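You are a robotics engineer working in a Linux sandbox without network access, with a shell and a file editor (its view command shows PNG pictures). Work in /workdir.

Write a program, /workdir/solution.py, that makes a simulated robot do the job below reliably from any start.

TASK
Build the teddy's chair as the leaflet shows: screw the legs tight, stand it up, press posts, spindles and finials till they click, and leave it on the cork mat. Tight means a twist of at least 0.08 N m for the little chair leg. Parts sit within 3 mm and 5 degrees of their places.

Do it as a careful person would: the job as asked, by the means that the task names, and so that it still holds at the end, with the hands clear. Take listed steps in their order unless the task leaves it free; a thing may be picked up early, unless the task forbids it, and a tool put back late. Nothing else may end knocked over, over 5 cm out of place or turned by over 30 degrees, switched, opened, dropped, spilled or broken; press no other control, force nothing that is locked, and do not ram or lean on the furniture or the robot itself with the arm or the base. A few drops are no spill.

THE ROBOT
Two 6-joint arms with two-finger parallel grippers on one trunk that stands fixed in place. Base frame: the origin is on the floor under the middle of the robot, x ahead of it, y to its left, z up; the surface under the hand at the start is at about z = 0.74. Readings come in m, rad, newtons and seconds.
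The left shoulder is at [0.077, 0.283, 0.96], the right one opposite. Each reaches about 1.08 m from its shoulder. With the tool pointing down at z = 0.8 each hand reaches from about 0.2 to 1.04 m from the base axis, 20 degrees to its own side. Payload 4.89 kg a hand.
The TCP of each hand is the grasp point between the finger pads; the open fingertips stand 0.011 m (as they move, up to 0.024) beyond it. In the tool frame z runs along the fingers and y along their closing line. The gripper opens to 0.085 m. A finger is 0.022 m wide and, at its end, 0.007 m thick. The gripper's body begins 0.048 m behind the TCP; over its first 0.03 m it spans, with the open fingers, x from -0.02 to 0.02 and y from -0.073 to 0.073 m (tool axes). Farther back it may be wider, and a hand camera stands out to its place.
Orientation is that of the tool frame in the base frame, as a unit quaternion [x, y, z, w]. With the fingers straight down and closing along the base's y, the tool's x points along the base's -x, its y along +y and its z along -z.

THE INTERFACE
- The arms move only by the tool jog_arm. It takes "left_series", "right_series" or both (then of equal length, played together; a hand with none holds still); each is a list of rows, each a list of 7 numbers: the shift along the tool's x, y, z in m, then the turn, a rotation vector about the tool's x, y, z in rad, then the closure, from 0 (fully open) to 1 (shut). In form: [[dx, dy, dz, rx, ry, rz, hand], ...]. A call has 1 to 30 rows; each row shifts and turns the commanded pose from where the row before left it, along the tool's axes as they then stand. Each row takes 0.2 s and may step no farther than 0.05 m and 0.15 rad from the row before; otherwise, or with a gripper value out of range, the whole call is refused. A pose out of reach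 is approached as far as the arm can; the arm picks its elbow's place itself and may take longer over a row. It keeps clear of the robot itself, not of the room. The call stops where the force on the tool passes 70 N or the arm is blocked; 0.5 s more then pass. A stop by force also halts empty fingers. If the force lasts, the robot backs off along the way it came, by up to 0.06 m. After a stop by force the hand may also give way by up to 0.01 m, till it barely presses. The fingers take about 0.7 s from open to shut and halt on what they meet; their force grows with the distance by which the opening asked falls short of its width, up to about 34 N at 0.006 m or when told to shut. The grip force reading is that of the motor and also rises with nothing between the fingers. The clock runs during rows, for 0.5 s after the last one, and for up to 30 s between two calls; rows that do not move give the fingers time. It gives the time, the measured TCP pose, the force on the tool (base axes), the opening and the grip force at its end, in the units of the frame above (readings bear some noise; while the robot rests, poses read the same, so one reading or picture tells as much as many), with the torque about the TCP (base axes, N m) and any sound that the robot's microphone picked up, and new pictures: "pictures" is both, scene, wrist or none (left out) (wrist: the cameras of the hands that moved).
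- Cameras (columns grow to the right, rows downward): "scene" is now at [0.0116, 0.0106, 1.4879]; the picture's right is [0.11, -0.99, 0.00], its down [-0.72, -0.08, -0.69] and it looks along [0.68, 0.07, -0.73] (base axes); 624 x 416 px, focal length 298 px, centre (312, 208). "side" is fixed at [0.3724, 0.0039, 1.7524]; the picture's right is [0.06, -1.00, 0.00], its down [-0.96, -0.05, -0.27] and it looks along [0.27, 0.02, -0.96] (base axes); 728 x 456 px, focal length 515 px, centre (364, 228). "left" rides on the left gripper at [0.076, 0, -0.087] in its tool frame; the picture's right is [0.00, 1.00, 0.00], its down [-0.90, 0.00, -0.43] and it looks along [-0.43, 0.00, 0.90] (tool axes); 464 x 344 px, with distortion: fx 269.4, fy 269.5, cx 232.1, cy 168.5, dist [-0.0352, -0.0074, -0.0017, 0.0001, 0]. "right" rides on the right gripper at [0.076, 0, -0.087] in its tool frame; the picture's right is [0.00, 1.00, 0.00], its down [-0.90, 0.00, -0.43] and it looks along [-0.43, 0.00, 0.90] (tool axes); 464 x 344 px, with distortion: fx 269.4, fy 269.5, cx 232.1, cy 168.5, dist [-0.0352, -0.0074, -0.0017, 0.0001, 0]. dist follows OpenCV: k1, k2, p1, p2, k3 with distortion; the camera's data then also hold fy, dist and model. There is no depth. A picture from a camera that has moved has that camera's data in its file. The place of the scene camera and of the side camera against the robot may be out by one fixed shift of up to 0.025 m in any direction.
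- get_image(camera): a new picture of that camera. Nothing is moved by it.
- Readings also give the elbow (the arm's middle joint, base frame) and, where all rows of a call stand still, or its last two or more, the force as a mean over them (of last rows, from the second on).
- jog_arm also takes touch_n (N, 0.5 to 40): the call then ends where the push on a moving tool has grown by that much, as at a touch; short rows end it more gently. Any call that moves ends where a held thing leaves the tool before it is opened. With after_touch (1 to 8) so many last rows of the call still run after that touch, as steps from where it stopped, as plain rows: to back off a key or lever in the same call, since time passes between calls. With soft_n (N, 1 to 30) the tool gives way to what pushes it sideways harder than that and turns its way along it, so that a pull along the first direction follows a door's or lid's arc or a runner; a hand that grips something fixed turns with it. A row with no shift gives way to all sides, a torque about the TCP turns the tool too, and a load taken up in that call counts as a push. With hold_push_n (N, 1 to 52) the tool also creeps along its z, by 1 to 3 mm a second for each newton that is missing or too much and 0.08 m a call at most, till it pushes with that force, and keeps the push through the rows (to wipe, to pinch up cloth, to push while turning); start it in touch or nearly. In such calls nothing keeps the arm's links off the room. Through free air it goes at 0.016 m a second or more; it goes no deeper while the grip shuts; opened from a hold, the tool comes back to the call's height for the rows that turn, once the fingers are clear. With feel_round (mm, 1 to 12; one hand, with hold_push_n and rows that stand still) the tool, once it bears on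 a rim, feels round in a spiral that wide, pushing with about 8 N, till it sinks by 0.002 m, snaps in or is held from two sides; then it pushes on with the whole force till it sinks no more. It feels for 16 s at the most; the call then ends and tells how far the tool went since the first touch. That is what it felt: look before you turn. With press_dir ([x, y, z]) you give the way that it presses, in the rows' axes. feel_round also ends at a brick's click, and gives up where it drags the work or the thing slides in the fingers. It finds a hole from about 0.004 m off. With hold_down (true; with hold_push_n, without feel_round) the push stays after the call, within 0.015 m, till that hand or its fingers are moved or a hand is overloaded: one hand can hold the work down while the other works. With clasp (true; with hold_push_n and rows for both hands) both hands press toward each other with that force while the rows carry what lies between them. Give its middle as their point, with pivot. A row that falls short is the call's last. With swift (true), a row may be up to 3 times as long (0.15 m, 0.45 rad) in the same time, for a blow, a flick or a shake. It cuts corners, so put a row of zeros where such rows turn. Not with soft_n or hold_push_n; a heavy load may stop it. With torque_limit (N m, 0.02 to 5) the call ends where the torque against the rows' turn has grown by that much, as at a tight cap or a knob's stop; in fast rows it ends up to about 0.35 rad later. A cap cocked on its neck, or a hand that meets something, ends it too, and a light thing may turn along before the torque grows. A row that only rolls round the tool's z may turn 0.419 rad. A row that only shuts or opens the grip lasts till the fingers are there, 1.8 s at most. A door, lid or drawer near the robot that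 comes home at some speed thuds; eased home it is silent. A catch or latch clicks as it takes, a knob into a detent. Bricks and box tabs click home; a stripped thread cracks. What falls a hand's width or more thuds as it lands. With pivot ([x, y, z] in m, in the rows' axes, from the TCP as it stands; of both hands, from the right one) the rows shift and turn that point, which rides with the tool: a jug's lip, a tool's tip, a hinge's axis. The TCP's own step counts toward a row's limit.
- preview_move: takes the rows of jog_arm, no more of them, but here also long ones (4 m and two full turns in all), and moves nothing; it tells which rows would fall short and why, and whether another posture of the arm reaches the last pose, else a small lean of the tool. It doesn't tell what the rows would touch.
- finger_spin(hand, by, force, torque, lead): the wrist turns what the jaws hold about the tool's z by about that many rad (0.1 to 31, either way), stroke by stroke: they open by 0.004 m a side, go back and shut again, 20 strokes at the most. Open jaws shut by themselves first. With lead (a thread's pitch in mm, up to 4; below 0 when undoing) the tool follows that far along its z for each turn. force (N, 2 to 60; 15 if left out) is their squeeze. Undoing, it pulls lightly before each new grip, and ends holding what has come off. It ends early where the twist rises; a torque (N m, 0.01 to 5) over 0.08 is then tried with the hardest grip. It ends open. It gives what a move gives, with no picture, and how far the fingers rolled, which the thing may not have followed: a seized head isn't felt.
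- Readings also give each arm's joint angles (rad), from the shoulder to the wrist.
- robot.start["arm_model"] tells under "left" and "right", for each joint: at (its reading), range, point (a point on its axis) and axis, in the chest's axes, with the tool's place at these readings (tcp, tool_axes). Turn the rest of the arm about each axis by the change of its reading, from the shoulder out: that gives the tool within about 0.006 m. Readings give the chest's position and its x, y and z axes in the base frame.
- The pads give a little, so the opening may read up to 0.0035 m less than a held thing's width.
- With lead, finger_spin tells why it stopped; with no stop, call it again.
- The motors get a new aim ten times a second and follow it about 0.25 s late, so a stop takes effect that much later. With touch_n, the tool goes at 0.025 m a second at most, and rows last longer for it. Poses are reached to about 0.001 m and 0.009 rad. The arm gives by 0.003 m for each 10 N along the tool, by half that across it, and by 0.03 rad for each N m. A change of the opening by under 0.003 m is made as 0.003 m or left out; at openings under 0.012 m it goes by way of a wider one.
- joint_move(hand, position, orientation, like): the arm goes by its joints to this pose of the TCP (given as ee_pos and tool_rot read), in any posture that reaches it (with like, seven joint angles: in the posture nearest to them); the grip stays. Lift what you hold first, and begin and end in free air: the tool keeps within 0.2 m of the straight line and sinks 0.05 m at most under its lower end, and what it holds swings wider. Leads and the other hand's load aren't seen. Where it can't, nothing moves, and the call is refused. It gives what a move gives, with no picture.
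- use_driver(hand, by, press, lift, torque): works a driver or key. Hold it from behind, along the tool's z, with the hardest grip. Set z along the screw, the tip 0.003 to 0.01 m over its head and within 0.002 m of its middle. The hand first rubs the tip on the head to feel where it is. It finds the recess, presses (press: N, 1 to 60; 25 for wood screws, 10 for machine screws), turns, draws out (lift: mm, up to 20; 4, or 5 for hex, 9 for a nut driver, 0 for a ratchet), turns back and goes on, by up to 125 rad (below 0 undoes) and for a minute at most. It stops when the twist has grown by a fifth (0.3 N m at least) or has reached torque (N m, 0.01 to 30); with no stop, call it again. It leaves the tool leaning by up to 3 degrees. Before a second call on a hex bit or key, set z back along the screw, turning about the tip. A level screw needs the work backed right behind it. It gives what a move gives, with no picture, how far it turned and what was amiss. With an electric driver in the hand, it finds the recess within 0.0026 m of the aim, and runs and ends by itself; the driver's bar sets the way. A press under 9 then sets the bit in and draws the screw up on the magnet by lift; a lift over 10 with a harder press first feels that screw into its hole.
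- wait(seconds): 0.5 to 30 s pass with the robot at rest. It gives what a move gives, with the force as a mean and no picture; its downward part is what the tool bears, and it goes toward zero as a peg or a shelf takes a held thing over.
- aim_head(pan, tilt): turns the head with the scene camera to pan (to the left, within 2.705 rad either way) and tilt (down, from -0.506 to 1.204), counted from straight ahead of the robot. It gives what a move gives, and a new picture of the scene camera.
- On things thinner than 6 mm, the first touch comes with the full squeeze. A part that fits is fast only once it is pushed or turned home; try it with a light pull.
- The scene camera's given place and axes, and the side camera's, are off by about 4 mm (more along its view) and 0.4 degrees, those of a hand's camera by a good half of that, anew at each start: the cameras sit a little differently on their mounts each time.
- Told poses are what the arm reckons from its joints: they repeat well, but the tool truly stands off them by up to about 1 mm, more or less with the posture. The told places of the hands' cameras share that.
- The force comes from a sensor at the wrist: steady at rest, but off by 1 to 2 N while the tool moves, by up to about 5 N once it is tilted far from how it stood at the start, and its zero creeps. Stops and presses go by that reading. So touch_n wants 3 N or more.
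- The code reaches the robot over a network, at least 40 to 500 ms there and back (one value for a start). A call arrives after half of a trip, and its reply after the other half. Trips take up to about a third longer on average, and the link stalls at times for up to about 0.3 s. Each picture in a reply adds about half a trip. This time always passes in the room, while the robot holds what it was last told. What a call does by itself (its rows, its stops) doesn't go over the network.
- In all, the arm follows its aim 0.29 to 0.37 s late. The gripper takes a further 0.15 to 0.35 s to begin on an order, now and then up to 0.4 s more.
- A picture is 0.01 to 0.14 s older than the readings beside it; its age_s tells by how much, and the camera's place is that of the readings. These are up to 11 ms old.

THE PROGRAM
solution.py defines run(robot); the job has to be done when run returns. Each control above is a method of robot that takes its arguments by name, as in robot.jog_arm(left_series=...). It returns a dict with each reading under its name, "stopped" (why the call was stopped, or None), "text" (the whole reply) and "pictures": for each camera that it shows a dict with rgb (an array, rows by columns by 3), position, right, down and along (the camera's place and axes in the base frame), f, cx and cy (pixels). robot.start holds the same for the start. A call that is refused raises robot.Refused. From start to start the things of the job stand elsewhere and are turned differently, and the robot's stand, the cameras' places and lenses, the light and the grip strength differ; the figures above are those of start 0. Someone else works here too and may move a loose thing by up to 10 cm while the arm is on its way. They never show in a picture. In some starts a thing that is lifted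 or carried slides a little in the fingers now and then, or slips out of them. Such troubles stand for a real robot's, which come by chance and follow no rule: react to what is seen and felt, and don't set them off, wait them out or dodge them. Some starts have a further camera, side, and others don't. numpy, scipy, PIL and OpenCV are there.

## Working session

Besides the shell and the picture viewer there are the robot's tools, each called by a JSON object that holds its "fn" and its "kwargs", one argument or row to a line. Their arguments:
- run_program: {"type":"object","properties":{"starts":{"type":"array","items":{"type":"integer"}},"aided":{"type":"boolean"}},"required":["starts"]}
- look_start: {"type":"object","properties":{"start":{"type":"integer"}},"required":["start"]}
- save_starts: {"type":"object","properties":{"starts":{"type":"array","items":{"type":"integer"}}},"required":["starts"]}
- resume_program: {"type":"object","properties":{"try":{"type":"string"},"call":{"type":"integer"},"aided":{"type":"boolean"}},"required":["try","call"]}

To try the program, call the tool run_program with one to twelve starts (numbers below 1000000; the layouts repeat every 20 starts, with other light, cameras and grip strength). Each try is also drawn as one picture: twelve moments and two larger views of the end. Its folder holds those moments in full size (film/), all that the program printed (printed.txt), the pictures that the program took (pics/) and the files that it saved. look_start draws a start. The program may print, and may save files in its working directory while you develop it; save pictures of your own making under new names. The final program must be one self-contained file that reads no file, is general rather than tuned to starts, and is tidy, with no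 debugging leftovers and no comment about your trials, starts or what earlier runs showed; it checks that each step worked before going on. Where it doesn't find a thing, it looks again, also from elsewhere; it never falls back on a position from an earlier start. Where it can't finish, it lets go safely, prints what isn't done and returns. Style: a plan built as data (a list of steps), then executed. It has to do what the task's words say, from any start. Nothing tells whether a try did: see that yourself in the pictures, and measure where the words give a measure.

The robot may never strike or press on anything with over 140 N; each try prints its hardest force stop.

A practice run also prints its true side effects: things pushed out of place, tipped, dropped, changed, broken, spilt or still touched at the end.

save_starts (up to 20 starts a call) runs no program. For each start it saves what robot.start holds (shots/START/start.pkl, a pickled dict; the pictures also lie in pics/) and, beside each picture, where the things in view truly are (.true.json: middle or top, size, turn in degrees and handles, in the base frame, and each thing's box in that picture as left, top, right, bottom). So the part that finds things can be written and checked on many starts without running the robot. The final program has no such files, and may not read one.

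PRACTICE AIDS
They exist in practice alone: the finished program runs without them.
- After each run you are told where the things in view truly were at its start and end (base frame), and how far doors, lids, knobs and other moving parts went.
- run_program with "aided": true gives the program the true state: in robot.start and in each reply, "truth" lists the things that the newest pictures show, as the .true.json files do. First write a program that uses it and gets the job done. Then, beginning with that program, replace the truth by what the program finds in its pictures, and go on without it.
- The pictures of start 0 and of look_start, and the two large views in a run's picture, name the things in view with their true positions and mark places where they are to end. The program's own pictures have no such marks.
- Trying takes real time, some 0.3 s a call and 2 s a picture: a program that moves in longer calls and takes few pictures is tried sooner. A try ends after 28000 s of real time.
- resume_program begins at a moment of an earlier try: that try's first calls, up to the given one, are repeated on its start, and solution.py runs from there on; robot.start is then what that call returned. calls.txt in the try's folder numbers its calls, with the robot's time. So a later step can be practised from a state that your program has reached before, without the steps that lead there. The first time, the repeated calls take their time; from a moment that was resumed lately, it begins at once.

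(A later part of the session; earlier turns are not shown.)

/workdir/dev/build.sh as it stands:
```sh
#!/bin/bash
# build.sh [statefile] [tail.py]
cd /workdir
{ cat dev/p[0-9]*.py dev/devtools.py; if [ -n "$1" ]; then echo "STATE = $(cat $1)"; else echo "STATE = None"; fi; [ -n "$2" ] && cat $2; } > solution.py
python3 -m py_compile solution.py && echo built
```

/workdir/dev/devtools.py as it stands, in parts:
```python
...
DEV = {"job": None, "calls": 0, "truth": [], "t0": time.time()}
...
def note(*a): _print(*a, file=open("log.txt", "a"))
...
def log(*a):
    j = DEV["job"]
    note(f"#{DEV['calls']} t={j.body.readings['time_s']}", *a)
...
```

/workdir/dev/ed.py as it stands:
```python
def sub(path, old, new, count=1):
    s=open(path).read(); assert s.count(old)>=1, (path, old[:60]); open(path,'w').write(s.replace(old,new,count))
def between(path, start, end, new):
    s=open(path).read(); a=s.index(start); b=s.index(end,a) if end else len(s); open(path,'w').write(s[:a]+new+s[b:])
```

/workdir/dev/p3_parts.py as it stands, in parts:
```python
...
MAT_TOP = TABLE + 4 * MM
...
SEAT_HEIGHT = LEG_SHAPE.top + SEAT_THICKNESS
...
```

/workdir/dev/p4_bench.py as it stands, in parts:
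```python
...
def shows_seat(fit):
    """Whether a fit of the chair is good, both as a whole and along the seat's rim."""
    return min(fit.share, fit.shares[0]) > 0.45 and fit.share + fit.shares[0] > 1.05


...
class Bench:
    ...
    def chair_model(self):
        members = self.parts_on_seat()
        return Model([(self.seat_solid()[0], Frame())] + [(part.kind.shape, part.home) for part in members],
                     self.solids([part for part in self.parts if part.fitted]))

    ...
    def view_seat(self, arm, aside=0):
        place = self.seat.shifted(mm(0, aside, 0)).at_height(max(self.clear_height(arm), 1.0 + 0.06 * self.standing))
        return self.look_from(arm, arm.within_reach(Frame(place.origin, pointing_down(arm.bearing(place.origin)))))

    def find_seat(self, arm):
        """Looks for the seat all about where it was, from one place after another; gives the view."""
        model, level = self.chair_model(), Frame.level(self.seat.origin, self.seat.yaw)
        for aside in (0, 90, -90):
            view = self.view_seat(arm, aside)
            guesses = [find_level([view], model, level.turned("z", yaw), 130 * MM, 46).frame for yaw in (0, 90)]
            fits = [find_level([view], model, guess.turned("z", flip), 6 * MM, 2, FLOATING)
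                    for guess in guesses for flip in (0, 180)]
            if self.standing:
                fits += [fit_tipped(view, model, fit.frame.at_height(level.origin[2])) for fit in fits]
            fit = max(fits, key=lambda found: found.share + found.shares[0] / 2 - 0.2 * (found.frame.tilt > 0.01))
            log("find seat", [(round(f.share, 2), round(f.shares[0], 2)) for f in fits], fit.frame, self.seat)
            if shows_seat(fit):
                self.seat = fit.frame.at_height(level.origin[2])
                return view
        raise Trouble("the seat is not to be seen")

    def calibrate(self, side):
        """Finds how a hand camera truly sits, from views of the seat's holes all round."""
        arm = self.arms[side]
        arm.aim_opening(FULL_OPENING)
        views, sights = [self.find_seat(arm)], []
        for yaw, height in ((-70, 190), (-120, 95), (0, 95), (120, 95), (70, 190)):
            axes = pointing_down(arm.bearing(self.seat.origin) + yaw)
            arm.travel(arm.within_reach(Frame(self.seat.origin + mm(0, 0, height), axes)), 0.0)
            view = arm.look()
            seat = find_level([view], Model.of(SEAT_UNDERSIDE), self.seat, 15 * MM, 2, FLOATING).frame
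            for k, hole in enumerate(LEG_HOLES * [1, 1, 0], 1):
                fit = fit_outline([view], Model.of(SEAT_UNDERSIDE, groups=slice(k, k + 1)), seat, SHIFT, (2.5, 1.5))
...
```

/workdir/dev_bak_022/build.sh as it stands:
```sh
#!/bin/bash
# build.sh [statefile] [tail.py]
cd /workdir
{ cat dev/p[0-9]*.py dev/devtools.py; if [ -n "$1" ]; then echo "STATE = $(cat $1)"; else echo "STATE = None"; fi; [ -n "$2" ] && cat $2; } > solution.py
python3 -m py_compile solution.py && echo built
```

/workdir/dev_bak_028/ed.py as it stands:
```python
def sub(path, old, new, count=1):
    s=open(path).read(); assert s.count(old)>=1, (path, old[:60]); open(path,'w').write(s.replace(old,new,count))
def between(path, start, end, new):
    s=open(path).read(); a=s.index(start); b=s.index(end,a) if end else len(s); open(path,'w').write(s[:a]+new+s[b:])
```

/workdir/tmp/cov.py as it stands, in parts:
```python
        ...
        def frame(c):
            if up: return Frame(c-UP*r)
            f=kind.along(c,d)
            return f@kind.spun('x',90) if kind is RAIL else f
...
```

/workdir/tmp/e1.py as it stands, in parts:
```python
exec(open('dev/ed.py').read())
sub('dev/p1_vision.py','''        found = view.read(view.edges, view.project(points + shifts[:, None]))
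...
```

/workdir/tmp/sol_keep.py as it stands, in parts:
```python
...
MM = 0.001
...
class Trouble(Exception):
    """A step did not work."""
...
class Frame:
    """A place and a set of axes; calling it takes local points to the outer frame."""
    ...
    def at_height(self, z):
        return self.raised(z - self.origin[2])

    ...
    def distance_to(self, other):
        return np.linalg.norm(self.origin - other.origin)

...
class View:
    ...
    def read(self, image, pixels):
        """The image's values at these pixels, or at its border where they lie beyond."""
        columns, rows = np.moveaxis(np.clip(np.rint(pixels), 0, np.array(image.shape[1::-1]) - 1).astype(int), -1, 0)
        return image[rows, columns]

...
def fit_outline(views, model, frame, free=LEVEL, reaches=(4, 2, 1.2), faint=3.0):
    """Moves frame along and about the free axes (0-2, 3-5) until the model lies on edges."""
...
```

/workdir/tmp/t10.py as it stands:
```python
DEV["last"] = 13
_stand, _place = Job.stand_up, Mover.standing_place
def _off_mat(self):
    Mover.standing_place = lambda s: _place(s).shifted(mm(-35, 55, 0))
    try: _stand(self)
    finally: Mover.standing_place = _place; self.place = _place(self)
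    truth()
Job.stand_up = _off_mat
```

```bash
cd /workdir; cut -c1-230 runs/046_start40/log.txt | grep -v "TRUEHELD\| carry \| tray \|TEXT" | head -70
```

```text
#215 t=551.2 STEP 10 stand the chair up
#219 t=560.0 mat 0.55 [718.1 105.1 744. ] mm, yaw -20.01, tilt 0.00 [718.4 102.8 744. ] mm, yaw -20.11, tilt 0.00
#219 t=560.0 hang -41.18592516570965 180.5057007415788
#222 t=571.2 seat 0.84 0.78 [720.9 102.9 762. ] mm, yaw -22.08, tilt 0.00 [-1.96  0.44  0.  ]
#227 t=585.9 lifted [-0.3  0.6 -4. ] [-0.19  0.18  0.02]
    TRUE [('mat', [719, 102, 744], -110.0, None), ('seat', [721, 102, 782], 68.0, 180)]
#232 t=601.6 grip 0.018 [0.6 0.9 2.3] [ 1.9  1.3 -2.4]
    TRUE [('mat', [719, 102, 744], -110.0, None), ('seat', [650, 137, 871], -112.0, 179)]
#238 t=617.6 rolled 0.018
    TRUE [('mat', [719, 102, 744], -110.0, None), ('seat', [648, 131, 931], 71.0, 0)]
#242 t=623.2 down [-0.32  0.28  0.29]
    TRUE [('mat', [719, 102, 744], -110.0, None), ('seat', [648, 131, 878], 71.0, 0)]
#249 t=638.9 find seat [(0.82, 0.86), (0.25, 0.69), (0.34, 0.25), (0.14, 0.3), (0.79, 0.57), (0.23, 0.64), (0.39, 0.22), (0.34, 0.28)] [643.1 132.  885.2] mm, yaw 161.38, tilt 0.00 [648.1 135.1 887. ] mm, yaw 160.00, tilt 0.00
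    TRUE [('mat', [719, 102, 744], -110.0, None), ('seat', [644, 132, 876], 71.0, 3)]
#250 t=638.9 STEP 11 press in part 5 (back post)
#252 t=656.7 part back post 0.78 [-0.34  0.12  0.  ] 0.0
#255 t=664.7 grip 0.0115
#258 t=674.6 seat 0.57 0.31 [642.1 133.2 887. ] mm, yaw 161.63, tilt 0.00 [ 1.4  -0.79  0.  ]
#260 t=678.4 find seat [(0.85, 0.67), (0.24, 0.68), (0.32, 0.21), (0.21, 0.34), (0.84, 0.55), (0.24, 0.68), (0.38, 0.24), (0.22, 0.29)] [642.8 132.2 882.6] mm, yaw 161.44, tilt 0.00 [643.1 132.  887. ] mm, yaw 161.38, tilt 0.00
#262 t=697.5 seat 0.58 0.33 [642.1 133.1 887. ] mm, yaw 161.67, tilt 0.00 [ 0.92 -0.68  0.  ]
#264 t=701.4 find seat [(0.83, 0.69), (0.21, 0.62), (0.34, 0.24), (0.21, 0.37), (0.84, 0.56), (0.21, 0.61), (0.39, 0.28), (0.2, 0.41)] [642.9 132.2 882.7] mm, yaw 161.45, tilt 0.00 [642.8 132.2 887. ] mm, yaw 161.44, tilt 0.00
press in part 5 (back post): the seat is not seen well enough
#264 t=701.4 TROUBLE
    TRUE [('mat', [719, 102, 744], -110.0, None), ('seat', [644, 132, 876], 71.0, 3), ('armrest', [729, 320, 773], -90.0, 0), ('armrest', [640, 408, 773], 0.0, 0), ('rail', [580, -255, 777], -90.0, 0), ('leg', [622, 190, 807], -11
#269 t=724.2 seat 0.58 0.34 [641.9 132.8 887. ] mm, yaw 161.73, tilt 0.00 [ 1.09 -0.3   0.  ]
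#271 t=728.1 find seat [(0.84, 0.68), (0.24, 0.66), (0.33, 0.25), (0.19, 0.31), (0.85, 0.55), (0.23, 0.67), (0.37, 0.23), (0.22, 0.3)] [642.7 132.1 882.2] mm, yaw 161.40, tilt 0.00 [642.9 132.2 887. ] mm, yaw 161.45, tilt 0.00
#273 t=745.9 seat 0.59 0.36 [642.3 133.2 887. ] mm, yaw 161.75, tilt 0.00 [ 0.76 -0.85  0.  ]
#275 t=749.8 find seat [(0.82, 0.7), (0.23, 0.67), (0.34, 0.26), (0.2, 0.29), (0.83, 0.57), (0.23, 0.67), (0.39, 0.2), (0.21, 0.24)] [642.7 132.2 882.4] mm, yaw 161.48, tilt 0.00 [642.7 132.1 887. ] mm, yaw 161.40, tilt 0.00
press in part 5 (back post): the seat is not seen well enough
#275 t=749.8 TROUBLE
    TRUE [('mat', [719, 102, 744], -110.0, None), ('seat', [644, 132, 876], 71.0, 3), ('armrest', [729, 320, 773], -90.0, 0), ('armrest', [640, 408, 773], 0.0, 0), ('rail', [580, -255, 777], -90.0, 0), ('leg', [622, 190, 807], -11
#283 t=777.4 examined [0.73] [ 0.3  -1.78 -1.84] 0.23188127814310097
    TRUEPART [(array([ 0.11,  0.62, -0.32]), -90.0, 45)] mine [ 683.89  375.38 1015.32] [ 0.   -0.71  0.7 ] 45
#287 t=786.2 taken 0.0161 [2.6 0.9 1.1] [-1.8 -1.  -0.7]
#295 t=805.9 examined [0.77] [-1.48  0.58 -0.83] 0.24897482355817907
    TRUEPART [(array([0.61, 0.59, 1.6 ]), -90.0, 45)] mine [ 683.39  373.41 1014.4 ] [ 0.   -0.71  0.71] 45
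#303 t=821.6 taken 0.0115 [-1.2 -0.3 -0.2] [2.5 0.2 0.9]
#308 t=835.5 seat 0.57 0.38 [642.2 133.3 887. ] mm, yaw 161.77, tilt 0.00 [ 0.82 -0.87  0.  ]
#310 t=839.4 find seat [(0.83, 0.67), (0.22, 0.64), (0.35, 0.25), (0.23, 0.34), (0.86, 0.56), (0.23, 0.65), (0.42, 0.28), (0.21, 0.4)] [642.9 132.5 882.3] mm, yaw 161.43, tilt 0.00 [642.7 132.2 887. ] mm, yaw 161.48, tilt 0.00
#312 t=857.8 seat 0.54 0.27 [642.1 133.  887. ] mm, yaw 161.76, tilt 0.00 [ 0.91 -0.22  0.  ]
#314 t=861.7 find seat [(0.82, 0.72), (0.23, 0.66), (0.33, 0.18), (0.21, 0.27), (0.81, 0.52), (0.22, 0.66), (0.41, 0.25), (0.2, 0.24)] [642.8 132.4 882.5] mm, yaw 161.48, tilt 0.00 [642.9 132.5 887. ] mm, yaw 161.43, tilt 0.00
press in part 5 (back post): the seat is not seen well enough
#314 t=861.7 TROUBLE
    TRUE [('mat', [719, 102, 744], -110.0, None), ('seat', [644, 132, 876], 71.0, 3), ('armrest', [729, 320, 773], -90.0, 0), ('armrest', [640, 408, 773], 0.0, 0), ('rail', [580, -255, 777], -90.0, 0), ('leg', [622, 190, 807], -11
#319 t=883.8 seat 0.57 0.28 [642.1 133.2 887. ] mm, yaw 161.72, tilt 0.00 [ 0.95 -0.55  0.  ]
#321 t=887.7 find seat [(0.83, 0.67), (0.24, 0.66), (0.33, 0.16), (0.21, 0.32), (0.85, 0.55), (0.25, 0.69), (0.42, 0.29), (0.2, 0.26)] [642.7 132.2 882.6] mm, yaw 161.47, tilt 0.00 [642.8 132.4 887. ] mm, yaw 161.48, tilt 0.00
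#323 t=905.6 seat 0.55 0.33 [641.9 133.1 887. ] mm, yaw 161.79, tilt 0.00 [ 1.04 -0.61  0.  ]
#325 t=909.5 find seat [(0.86, 0.7), (0.25, 0.68), (0.32, 0.3), (0.22, 0.35), (0.85, 0.56), (0.26, 0.68), (0.43, 0.3), (0.24, 0.22)] [642.9 132.4 882.4] mm, yaw 161.46, tilt 0.00 [642.7 132.2 887. ] mm, yaw 161.47, tilt 0.00
press in part 5 (back post): the seat is not seen well enough
#325 t=909.5 TROUBLE
    TRUE [('mat', [719, 102, 744], -110.0, None), ('seat', [644, 132, 876], 71.0, 3), ('armrest', [729, 320, 773], -90.0, 0), ('armrest', [640, 408, 773], 0.0, 0), ('rail', [580, -255, 777], -90.0, 0), ('leg', [622, 190, 807], -11
#333 t=938.3 examined [0.79] [ 0.   -2.   -0.88] 0.3398519531641227
    TRUEPART [(array([ 0.37, -0.47, -0.24]), -180.0, 46)] mine [ 682.63  375.47 1019.24] [ 0.   -0.71  0.7 ] 45
#337 t=947.0 taken 0.0163 [ 2.2 -0.4  1.4] [-0.7  0.  -0.8]
#347 t=969.1 examined [0.76] [-1.82  0.38 -0.01] 0.12259236199586408
    TRUEPART [(array([0.58, 0.61, 0.61]), 180.0, 45)] mine [ 683.42  372.39 1014.39] [-0.   -0.71  0.71] 45
#352 t=981.4 taken 0.0115 [-0.8 -0.2 -0.5] [1.7 0.3 1.3]
#357 t=995.0 seat 0.59 0.33 [642.1 133.1 887. ] mm, yaw 161.67, tilt 0.00 [ 0.96 -0.45  0.  ]
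#359 t=998.9 find seat [(0.86, 0.71), (0.25, 0.67), (0.35, 0.31), (0.22, 0.28), (0.83, 0.54), (0.25, 0.68), (0.4, 0.26), (0.22, 0.27)] [642.9 132.  882.9] mm, yaw 161.50, tilt 0.00 [642.9 132.4 887. ] mm, yaw 161.46, tilt 0.00
#361 t=1017.9 seat 0.55 0.39 [641.9 132.8 887. ] mm, yaw 161.80, tilt 0.00 [ 1.15 -0.5   0.  ]
#363 t=1021.8 find seat [(0.85, 0.72), (0.22, 0.61), (0.35, 0.31), (0.17, 0.31), (0.84, 0.53), (0.23, 0.64), (0.4, 0.2), (0.19, 0.31)] [642.9 132.1 882.3] mm, yaw 161.38, tilt 0.00 [642.9 132.  887. ] mm, yaw 161.50, tilt 0.00
press in part 5 (back post): the seat is not seen well enough
#363 t=1021.8 TROUBLE
    TRUE [('mat', [719, 102, 744], -110.0, None), ('seat', [644, 132, 876], 71.0, 3), ('armrest', [729, 320, 773], -90.0, 0), ('armrest', [640, 408, 773], 0.0, 0), ('rail', [580, -255, 777], -90.0, 0), ('leg', [622, 190, 807], -11
#368 t=1045.0 seat 0.57 0.36 [642.4 133.2 887. ] mm, yaw 161.81, tilt 0.00 [ 0.86 -0.85  0.  ]
#370 t=1048.9 find seat [(0.85, 0.7), (0.22, 0.66), (0.32, 0.17), (0.18, 0.27), (0.84, 0.56), (0.23, 0.63), (0.41, 0.22), (0.33, 0.21)] [643.  132.3 882.7] mm, yaw 161.48, tilt 0.00 [642.9 132.1 887. ] mm, yaw 161.38, tilt 0.00
#372 t=1067.5 seat 0.58 0.34 [642.1 132.9 887. ] mm, yaw 161.73, tilt 0.00 [ 1.13 -0.32  0.  ]
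#374 t=1071.4 find seat [(0.86, 0.7), (0.23, 0.66), (0.35, 0.27), (0.22, 0.31), (0.83, 0.54), (0.23, 0.66), (0.41, 0.3), (0.32, 0.23)] [643.  132.  882.9] mm, yaw 161.45, tilt 0.00 [643.  132.3 887. ] mm, yaw 161.48, tilt 0.00
press in part 5 (back post): the seat is not seen well enough
#374 t=1071.4 TROUBLE
```

```bash
cd /workdir; python3 - <<'E'
exec(open('dev/ed.py').read())
p='dev/p4_bench.py'
sub(p,'''                self.seat = fit.frame.at_height(level.origin[2])
                return view
        raise Trouble("the seat is not to be seen")
''','''                self.seat = fit.frame.at_height(level.origin[2])
                if self.standing:
                    self.see_stance(arm, view)
                return view
        raise Trouble("the seat is not to be seen")

    def see_stance(self, arm, view):
        """Sees, from two more sides, whether the standing chair is level and on top of the mat."""
        views = [view, *(self.view_seat(arm, aside) for aside in (70, -70))]
        fit = fit_outline(views, self.chair_model(), self.seat, range(6), (4, 3, 2, 1.5, 1.2))
        log("stance", round(fit.share, 2), round(fit.shares[0], 2), fit.frame, fit.frame.axes[:, 2])
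        if shows_seat(fit):
            level = Frame.level(fit.frame.origin, fit.frame.yaw).at_height(MAT_TOP + SEAT_HEIGHT)
            self.seat = level if fit.frame.tilt < 1.3 and level.distance_to(fit.frame) < 2.5 * MM else fit.frame
''')
E
bash dev/build.sh runs/026_start40/state_0215.txt tmp/t10.py
```

```text
built
```

{"fn": "resume_program", "kwargs": {
  "try": "026_start40",
  "call": 215,
  "aided": true
}}

```text
start 40: the program ran to its end; ended at 851 s after 125 calls; force stops 0; side effects: none; picture: runs/047_start40/film.png
truly, at the start (base frame, m): cork mat top [0.718, 0.102, 0.744], turned -110.0 degrees; little chair seat middle [0.718, 0.102, 0.753], turned 70.0 degrees; armrest middle [0.729, 0.32, 0.773], turned -90.0 degrees; armrest middle [0.64, 0.408, 0.773], turned 0.0 degrees; top rail middle [0.58, -0.255, 0.777], turned -90.0 degrees; little chair leg middle [0.769, 0.443, 0.818], turned -90.0 degrees; little chair leg middle [0.769, 0.378, 0.818], turned -90.0 degrees; little chair leg middle [0.704, 0.443, 0.818], turned -90.0 degrees; little chair leg middle [0.704, 0.378, 0.818], turned -90.0 degrees; back post middle [0.76, -0.195, 0.824], turned -90.0 degrees; back post middle [0.76, -0.315, 0.824], turned -90.0 degrees; short arm post middle [0.645, -0.195, 0.789], turned -90.0 degrees; short arm post middle [0.645, -0.315, 0.789], turned -90.0 degrees; back spindle middle [0.703, -0.195, 0.821], turned -90.0 degrees; back spindle middle [0.73, -0.255, 0.821], turned -90.0 degrees; back spindle middle [0.703, -0.315, 0.821], turned -90.0 degrees
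truly, at the end (base frame, m): cork mat top [0.719, 0.103, 0.744], turned -110.0 degrees; little chair seat middle [0.682, 0.08, 0.878], turned 69.0 degrees; armrest middle [0.729, 0.32, 0.773], turned -90.0 degrees; armrest middle [0.64, 0.408, 0.773], turned 0.0 degrees; top rail middle [0.58, -0.255, 0.777], turned -90.0 degrees; little chair leg middle [0.66, 0.139, 0.811], turned -120.0 degrees; little chair leg middle [0.704, 0.02, 0.811], turned -118.0 degrees; little chair leg middle [0.626, 0.05, 0.811], turned -120.0 degrees; little chair leg middle [0.738, 0.11, 0.811], turned -118.0 degrees; back post middle [0.651, 0.162, 0.951], turned -111.0 degrees; back post middle [0.604, 0.038, 0.951], turned -110.0 degrees; short arm post middle [0.738, 0.129, 0.916], turned 159.0 degrees; short arm post middle [0.645, -0.315, 0.789], turned -90.0 degrees; back spindle middle [0.703, -0.195, 0.821], turned -90.0 degrees; back spindle middle [0.73, -0.255, 0.821], turned -90.0 degrees; back spindle middle [0.703, -0.315, 0.821], turned -90.0 degrees
press in part 6 (back post): the back post did not go in
```

```bash
cd /workdir; cut -c1-200 runs/047_start40/log.txt | grep -v " carry \| tray \|TEXT\| part \| grip " | sed -n 8,50p
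```

```text
#238 t=615.5 rolled 0.018
    TRUE [('mat', [719, 102, 744], -110.0, None), ('seat', [649, 132, 931], 71.0, 0)]
#241 t=620.0 down [-0.58  0.07  0.67]
    TRUE [('mat', [719, 102, 744], -110.0, None), ('seat', [648, 131, 879], 71.0, 1)]
#248 t=635.6 find seat [(0.82, 0.89), (0.24, 0.7), (0.33, 0.18), (0.16, 0.35), (0.79, 0.61), (0.23, 0.69), (0.41, 0.35), (0.32, 0.24)] [642.9 133.  885.2] mm, yaw 161.31, tilt 0.00 [648.1 135.2 887. ]
#252 t=653.3 stance 0.96 0.89 [642.3 133.  884.5] mm, yaw 161.29, tilt 2.38 [-0.04  0.01  1.  ]
    TRUE [('mat', [719, 102, 744], -110.0, None), ('seat', [643, 133, 876], 71.0, 3)]
#261 t=675.0 seat 0.97 0.89 [642.5 133.  884.5] mm, yaw 161.32, tilt 2.38 [-0.11 -0.05 -0.  ]
    TRUEHELD [(array([-0.7 , -0.35,  0.37]), 3)] seat [(array([ 0.54, -0.04, -8.52]), -0.3, 3)]
#264 t=684.1 touch True [-0.15 -0.15  1.61]
#265 t=686.3 push 13 [604.6 215.8 978.3] [-0.5  0.3 12.4]
#281 t=721.4 mat 0.58 [718.  105.3 744. ] mm, yaw -19.99, tilt 0.00 [718.1 105.2 744. ] mm, yaw -20.02, tilt 0.00
#283 t=726.6 seat 0.83 0.82 [643.3 133.8 884.5] mm, yaw 161.18, tilt 2.38 [-0.52 -1.01 -0.04]
#288 t=737.2 lifted [-0.2  0.6 -3.5] [ 0.21  0.11 -0.04]
    TRUE [('mat', [719, 102, 744], -110.0, None), ('seat', [643, 135, 905], 71.0, 2)]
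#291 t=744.6 down [-0.18 -1.57  1.37]
    TRUE [('mat', [719, 102, 744], -110.0, None), ('seat', [682, 79, 878], 70.0, 0)]
#298 t=761.5 seat 0.89 0.87 [680.9  79.6 887. ] mm, yaw 159.94, tilt 0.00 [1.76 1.37 0.  ]
    TRUEHELD [(array([ 0.13,  0.35, 27.1 ]), 0)] seat [(array([ 1.1 ,  0.42, -9.  ]), 0.1, 0)]
#301 t=768.1 touch True [ 0.35  0.21 27.5 ]
#304 t=774.6 gauge 26.10128955839541
#304 t=774.6 TROUBLE
    TRUE [('mat', [719, 102, 744], -110.0, None), ('seat', [682, 80, 878], 70.0, 0), ('armrest', [729, 320, 773], -90.0, 0), ('armrest', [640, 408, 773], 0.0, 0), ('rail', [580, -255, 777], -90.0, 0),
#310 t=785.6 seat 0.92 0.82 [681.1  79.4 887. ] mm, yaw 159.91, tilt 0.00 [-0.19  0.08  0.  ]
    TRUEHELD [(array([0.25, 0.09, 0.6 ]), 0)] seat [(array([ 0.95,  0.56, -9.  ]), 0.1, 0)]
#315 t=797.0 touch True [-0.08  1.11  1.6 ]
#316 t=799.1 push 13 [ 604.1   39.  1011.7] [-0.7 -0.1 12.3]
#317 t=801.3 push 21 [ 604.6   38.6 1010. ] [-1.3 -1.8 20.8]
#330 t=829.5 seat 0.89 0.82 [681.8  79.9 887. ] mm, yaw 159.95, tilt 0.00 [-0.53 -0.72  0.  ]
    TRUEHELD [(array([-1.39,  0.17,  0.3 ]), 1)] seat [(array([ 0.2 ,  0.06, -9.  ]), 0.1, 0)]
#333 t=838.8 touch True [ 0.5  -0.05  1.1 ]
#334 t=840.9 push 13 [738.  129.9 928.8] [-0.4  0.5 14. ]
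#335 t=843.1 push 21 [737.9 129.7 927.8] [ 1.4 -0.2 20.9]
```

```bash
cd /workdir; python3 dev/final.py tmp/clean_048.py && python3 dev/lint.py tmp/clean_048.py; rm -rf dev_bak_048; cp -r dev dev_bak_048; cat > tmp/tail.py <<'E'
def _setup(job):
    import zlib
    seed = zlib.crc32(np.asarray(job.body.robot.start["pictures"]["scene"]["rgb"]).tobytes()) + 2
    rng = np.random.default_rng(seed)
    ks = [rng.integers(4, 10), rng.integers(10, 13), rng.integers(13, 16)]
    DEV["drops"] = {int(k): float(rng.uniform(0.55, 1.0)) for k in ks}
    note("DROPS", DEV["drops"])
DEV["setup"] = _setup
E
bash dev/build.sh "" tmp/tail.py; df -h /workdir | tail -1
```

```text
attributes never read set()
tmp/clean_048.py 2452 lines
unknown attributes set()
built
/dev/vda        252G  4.7G   77G   6% /
```

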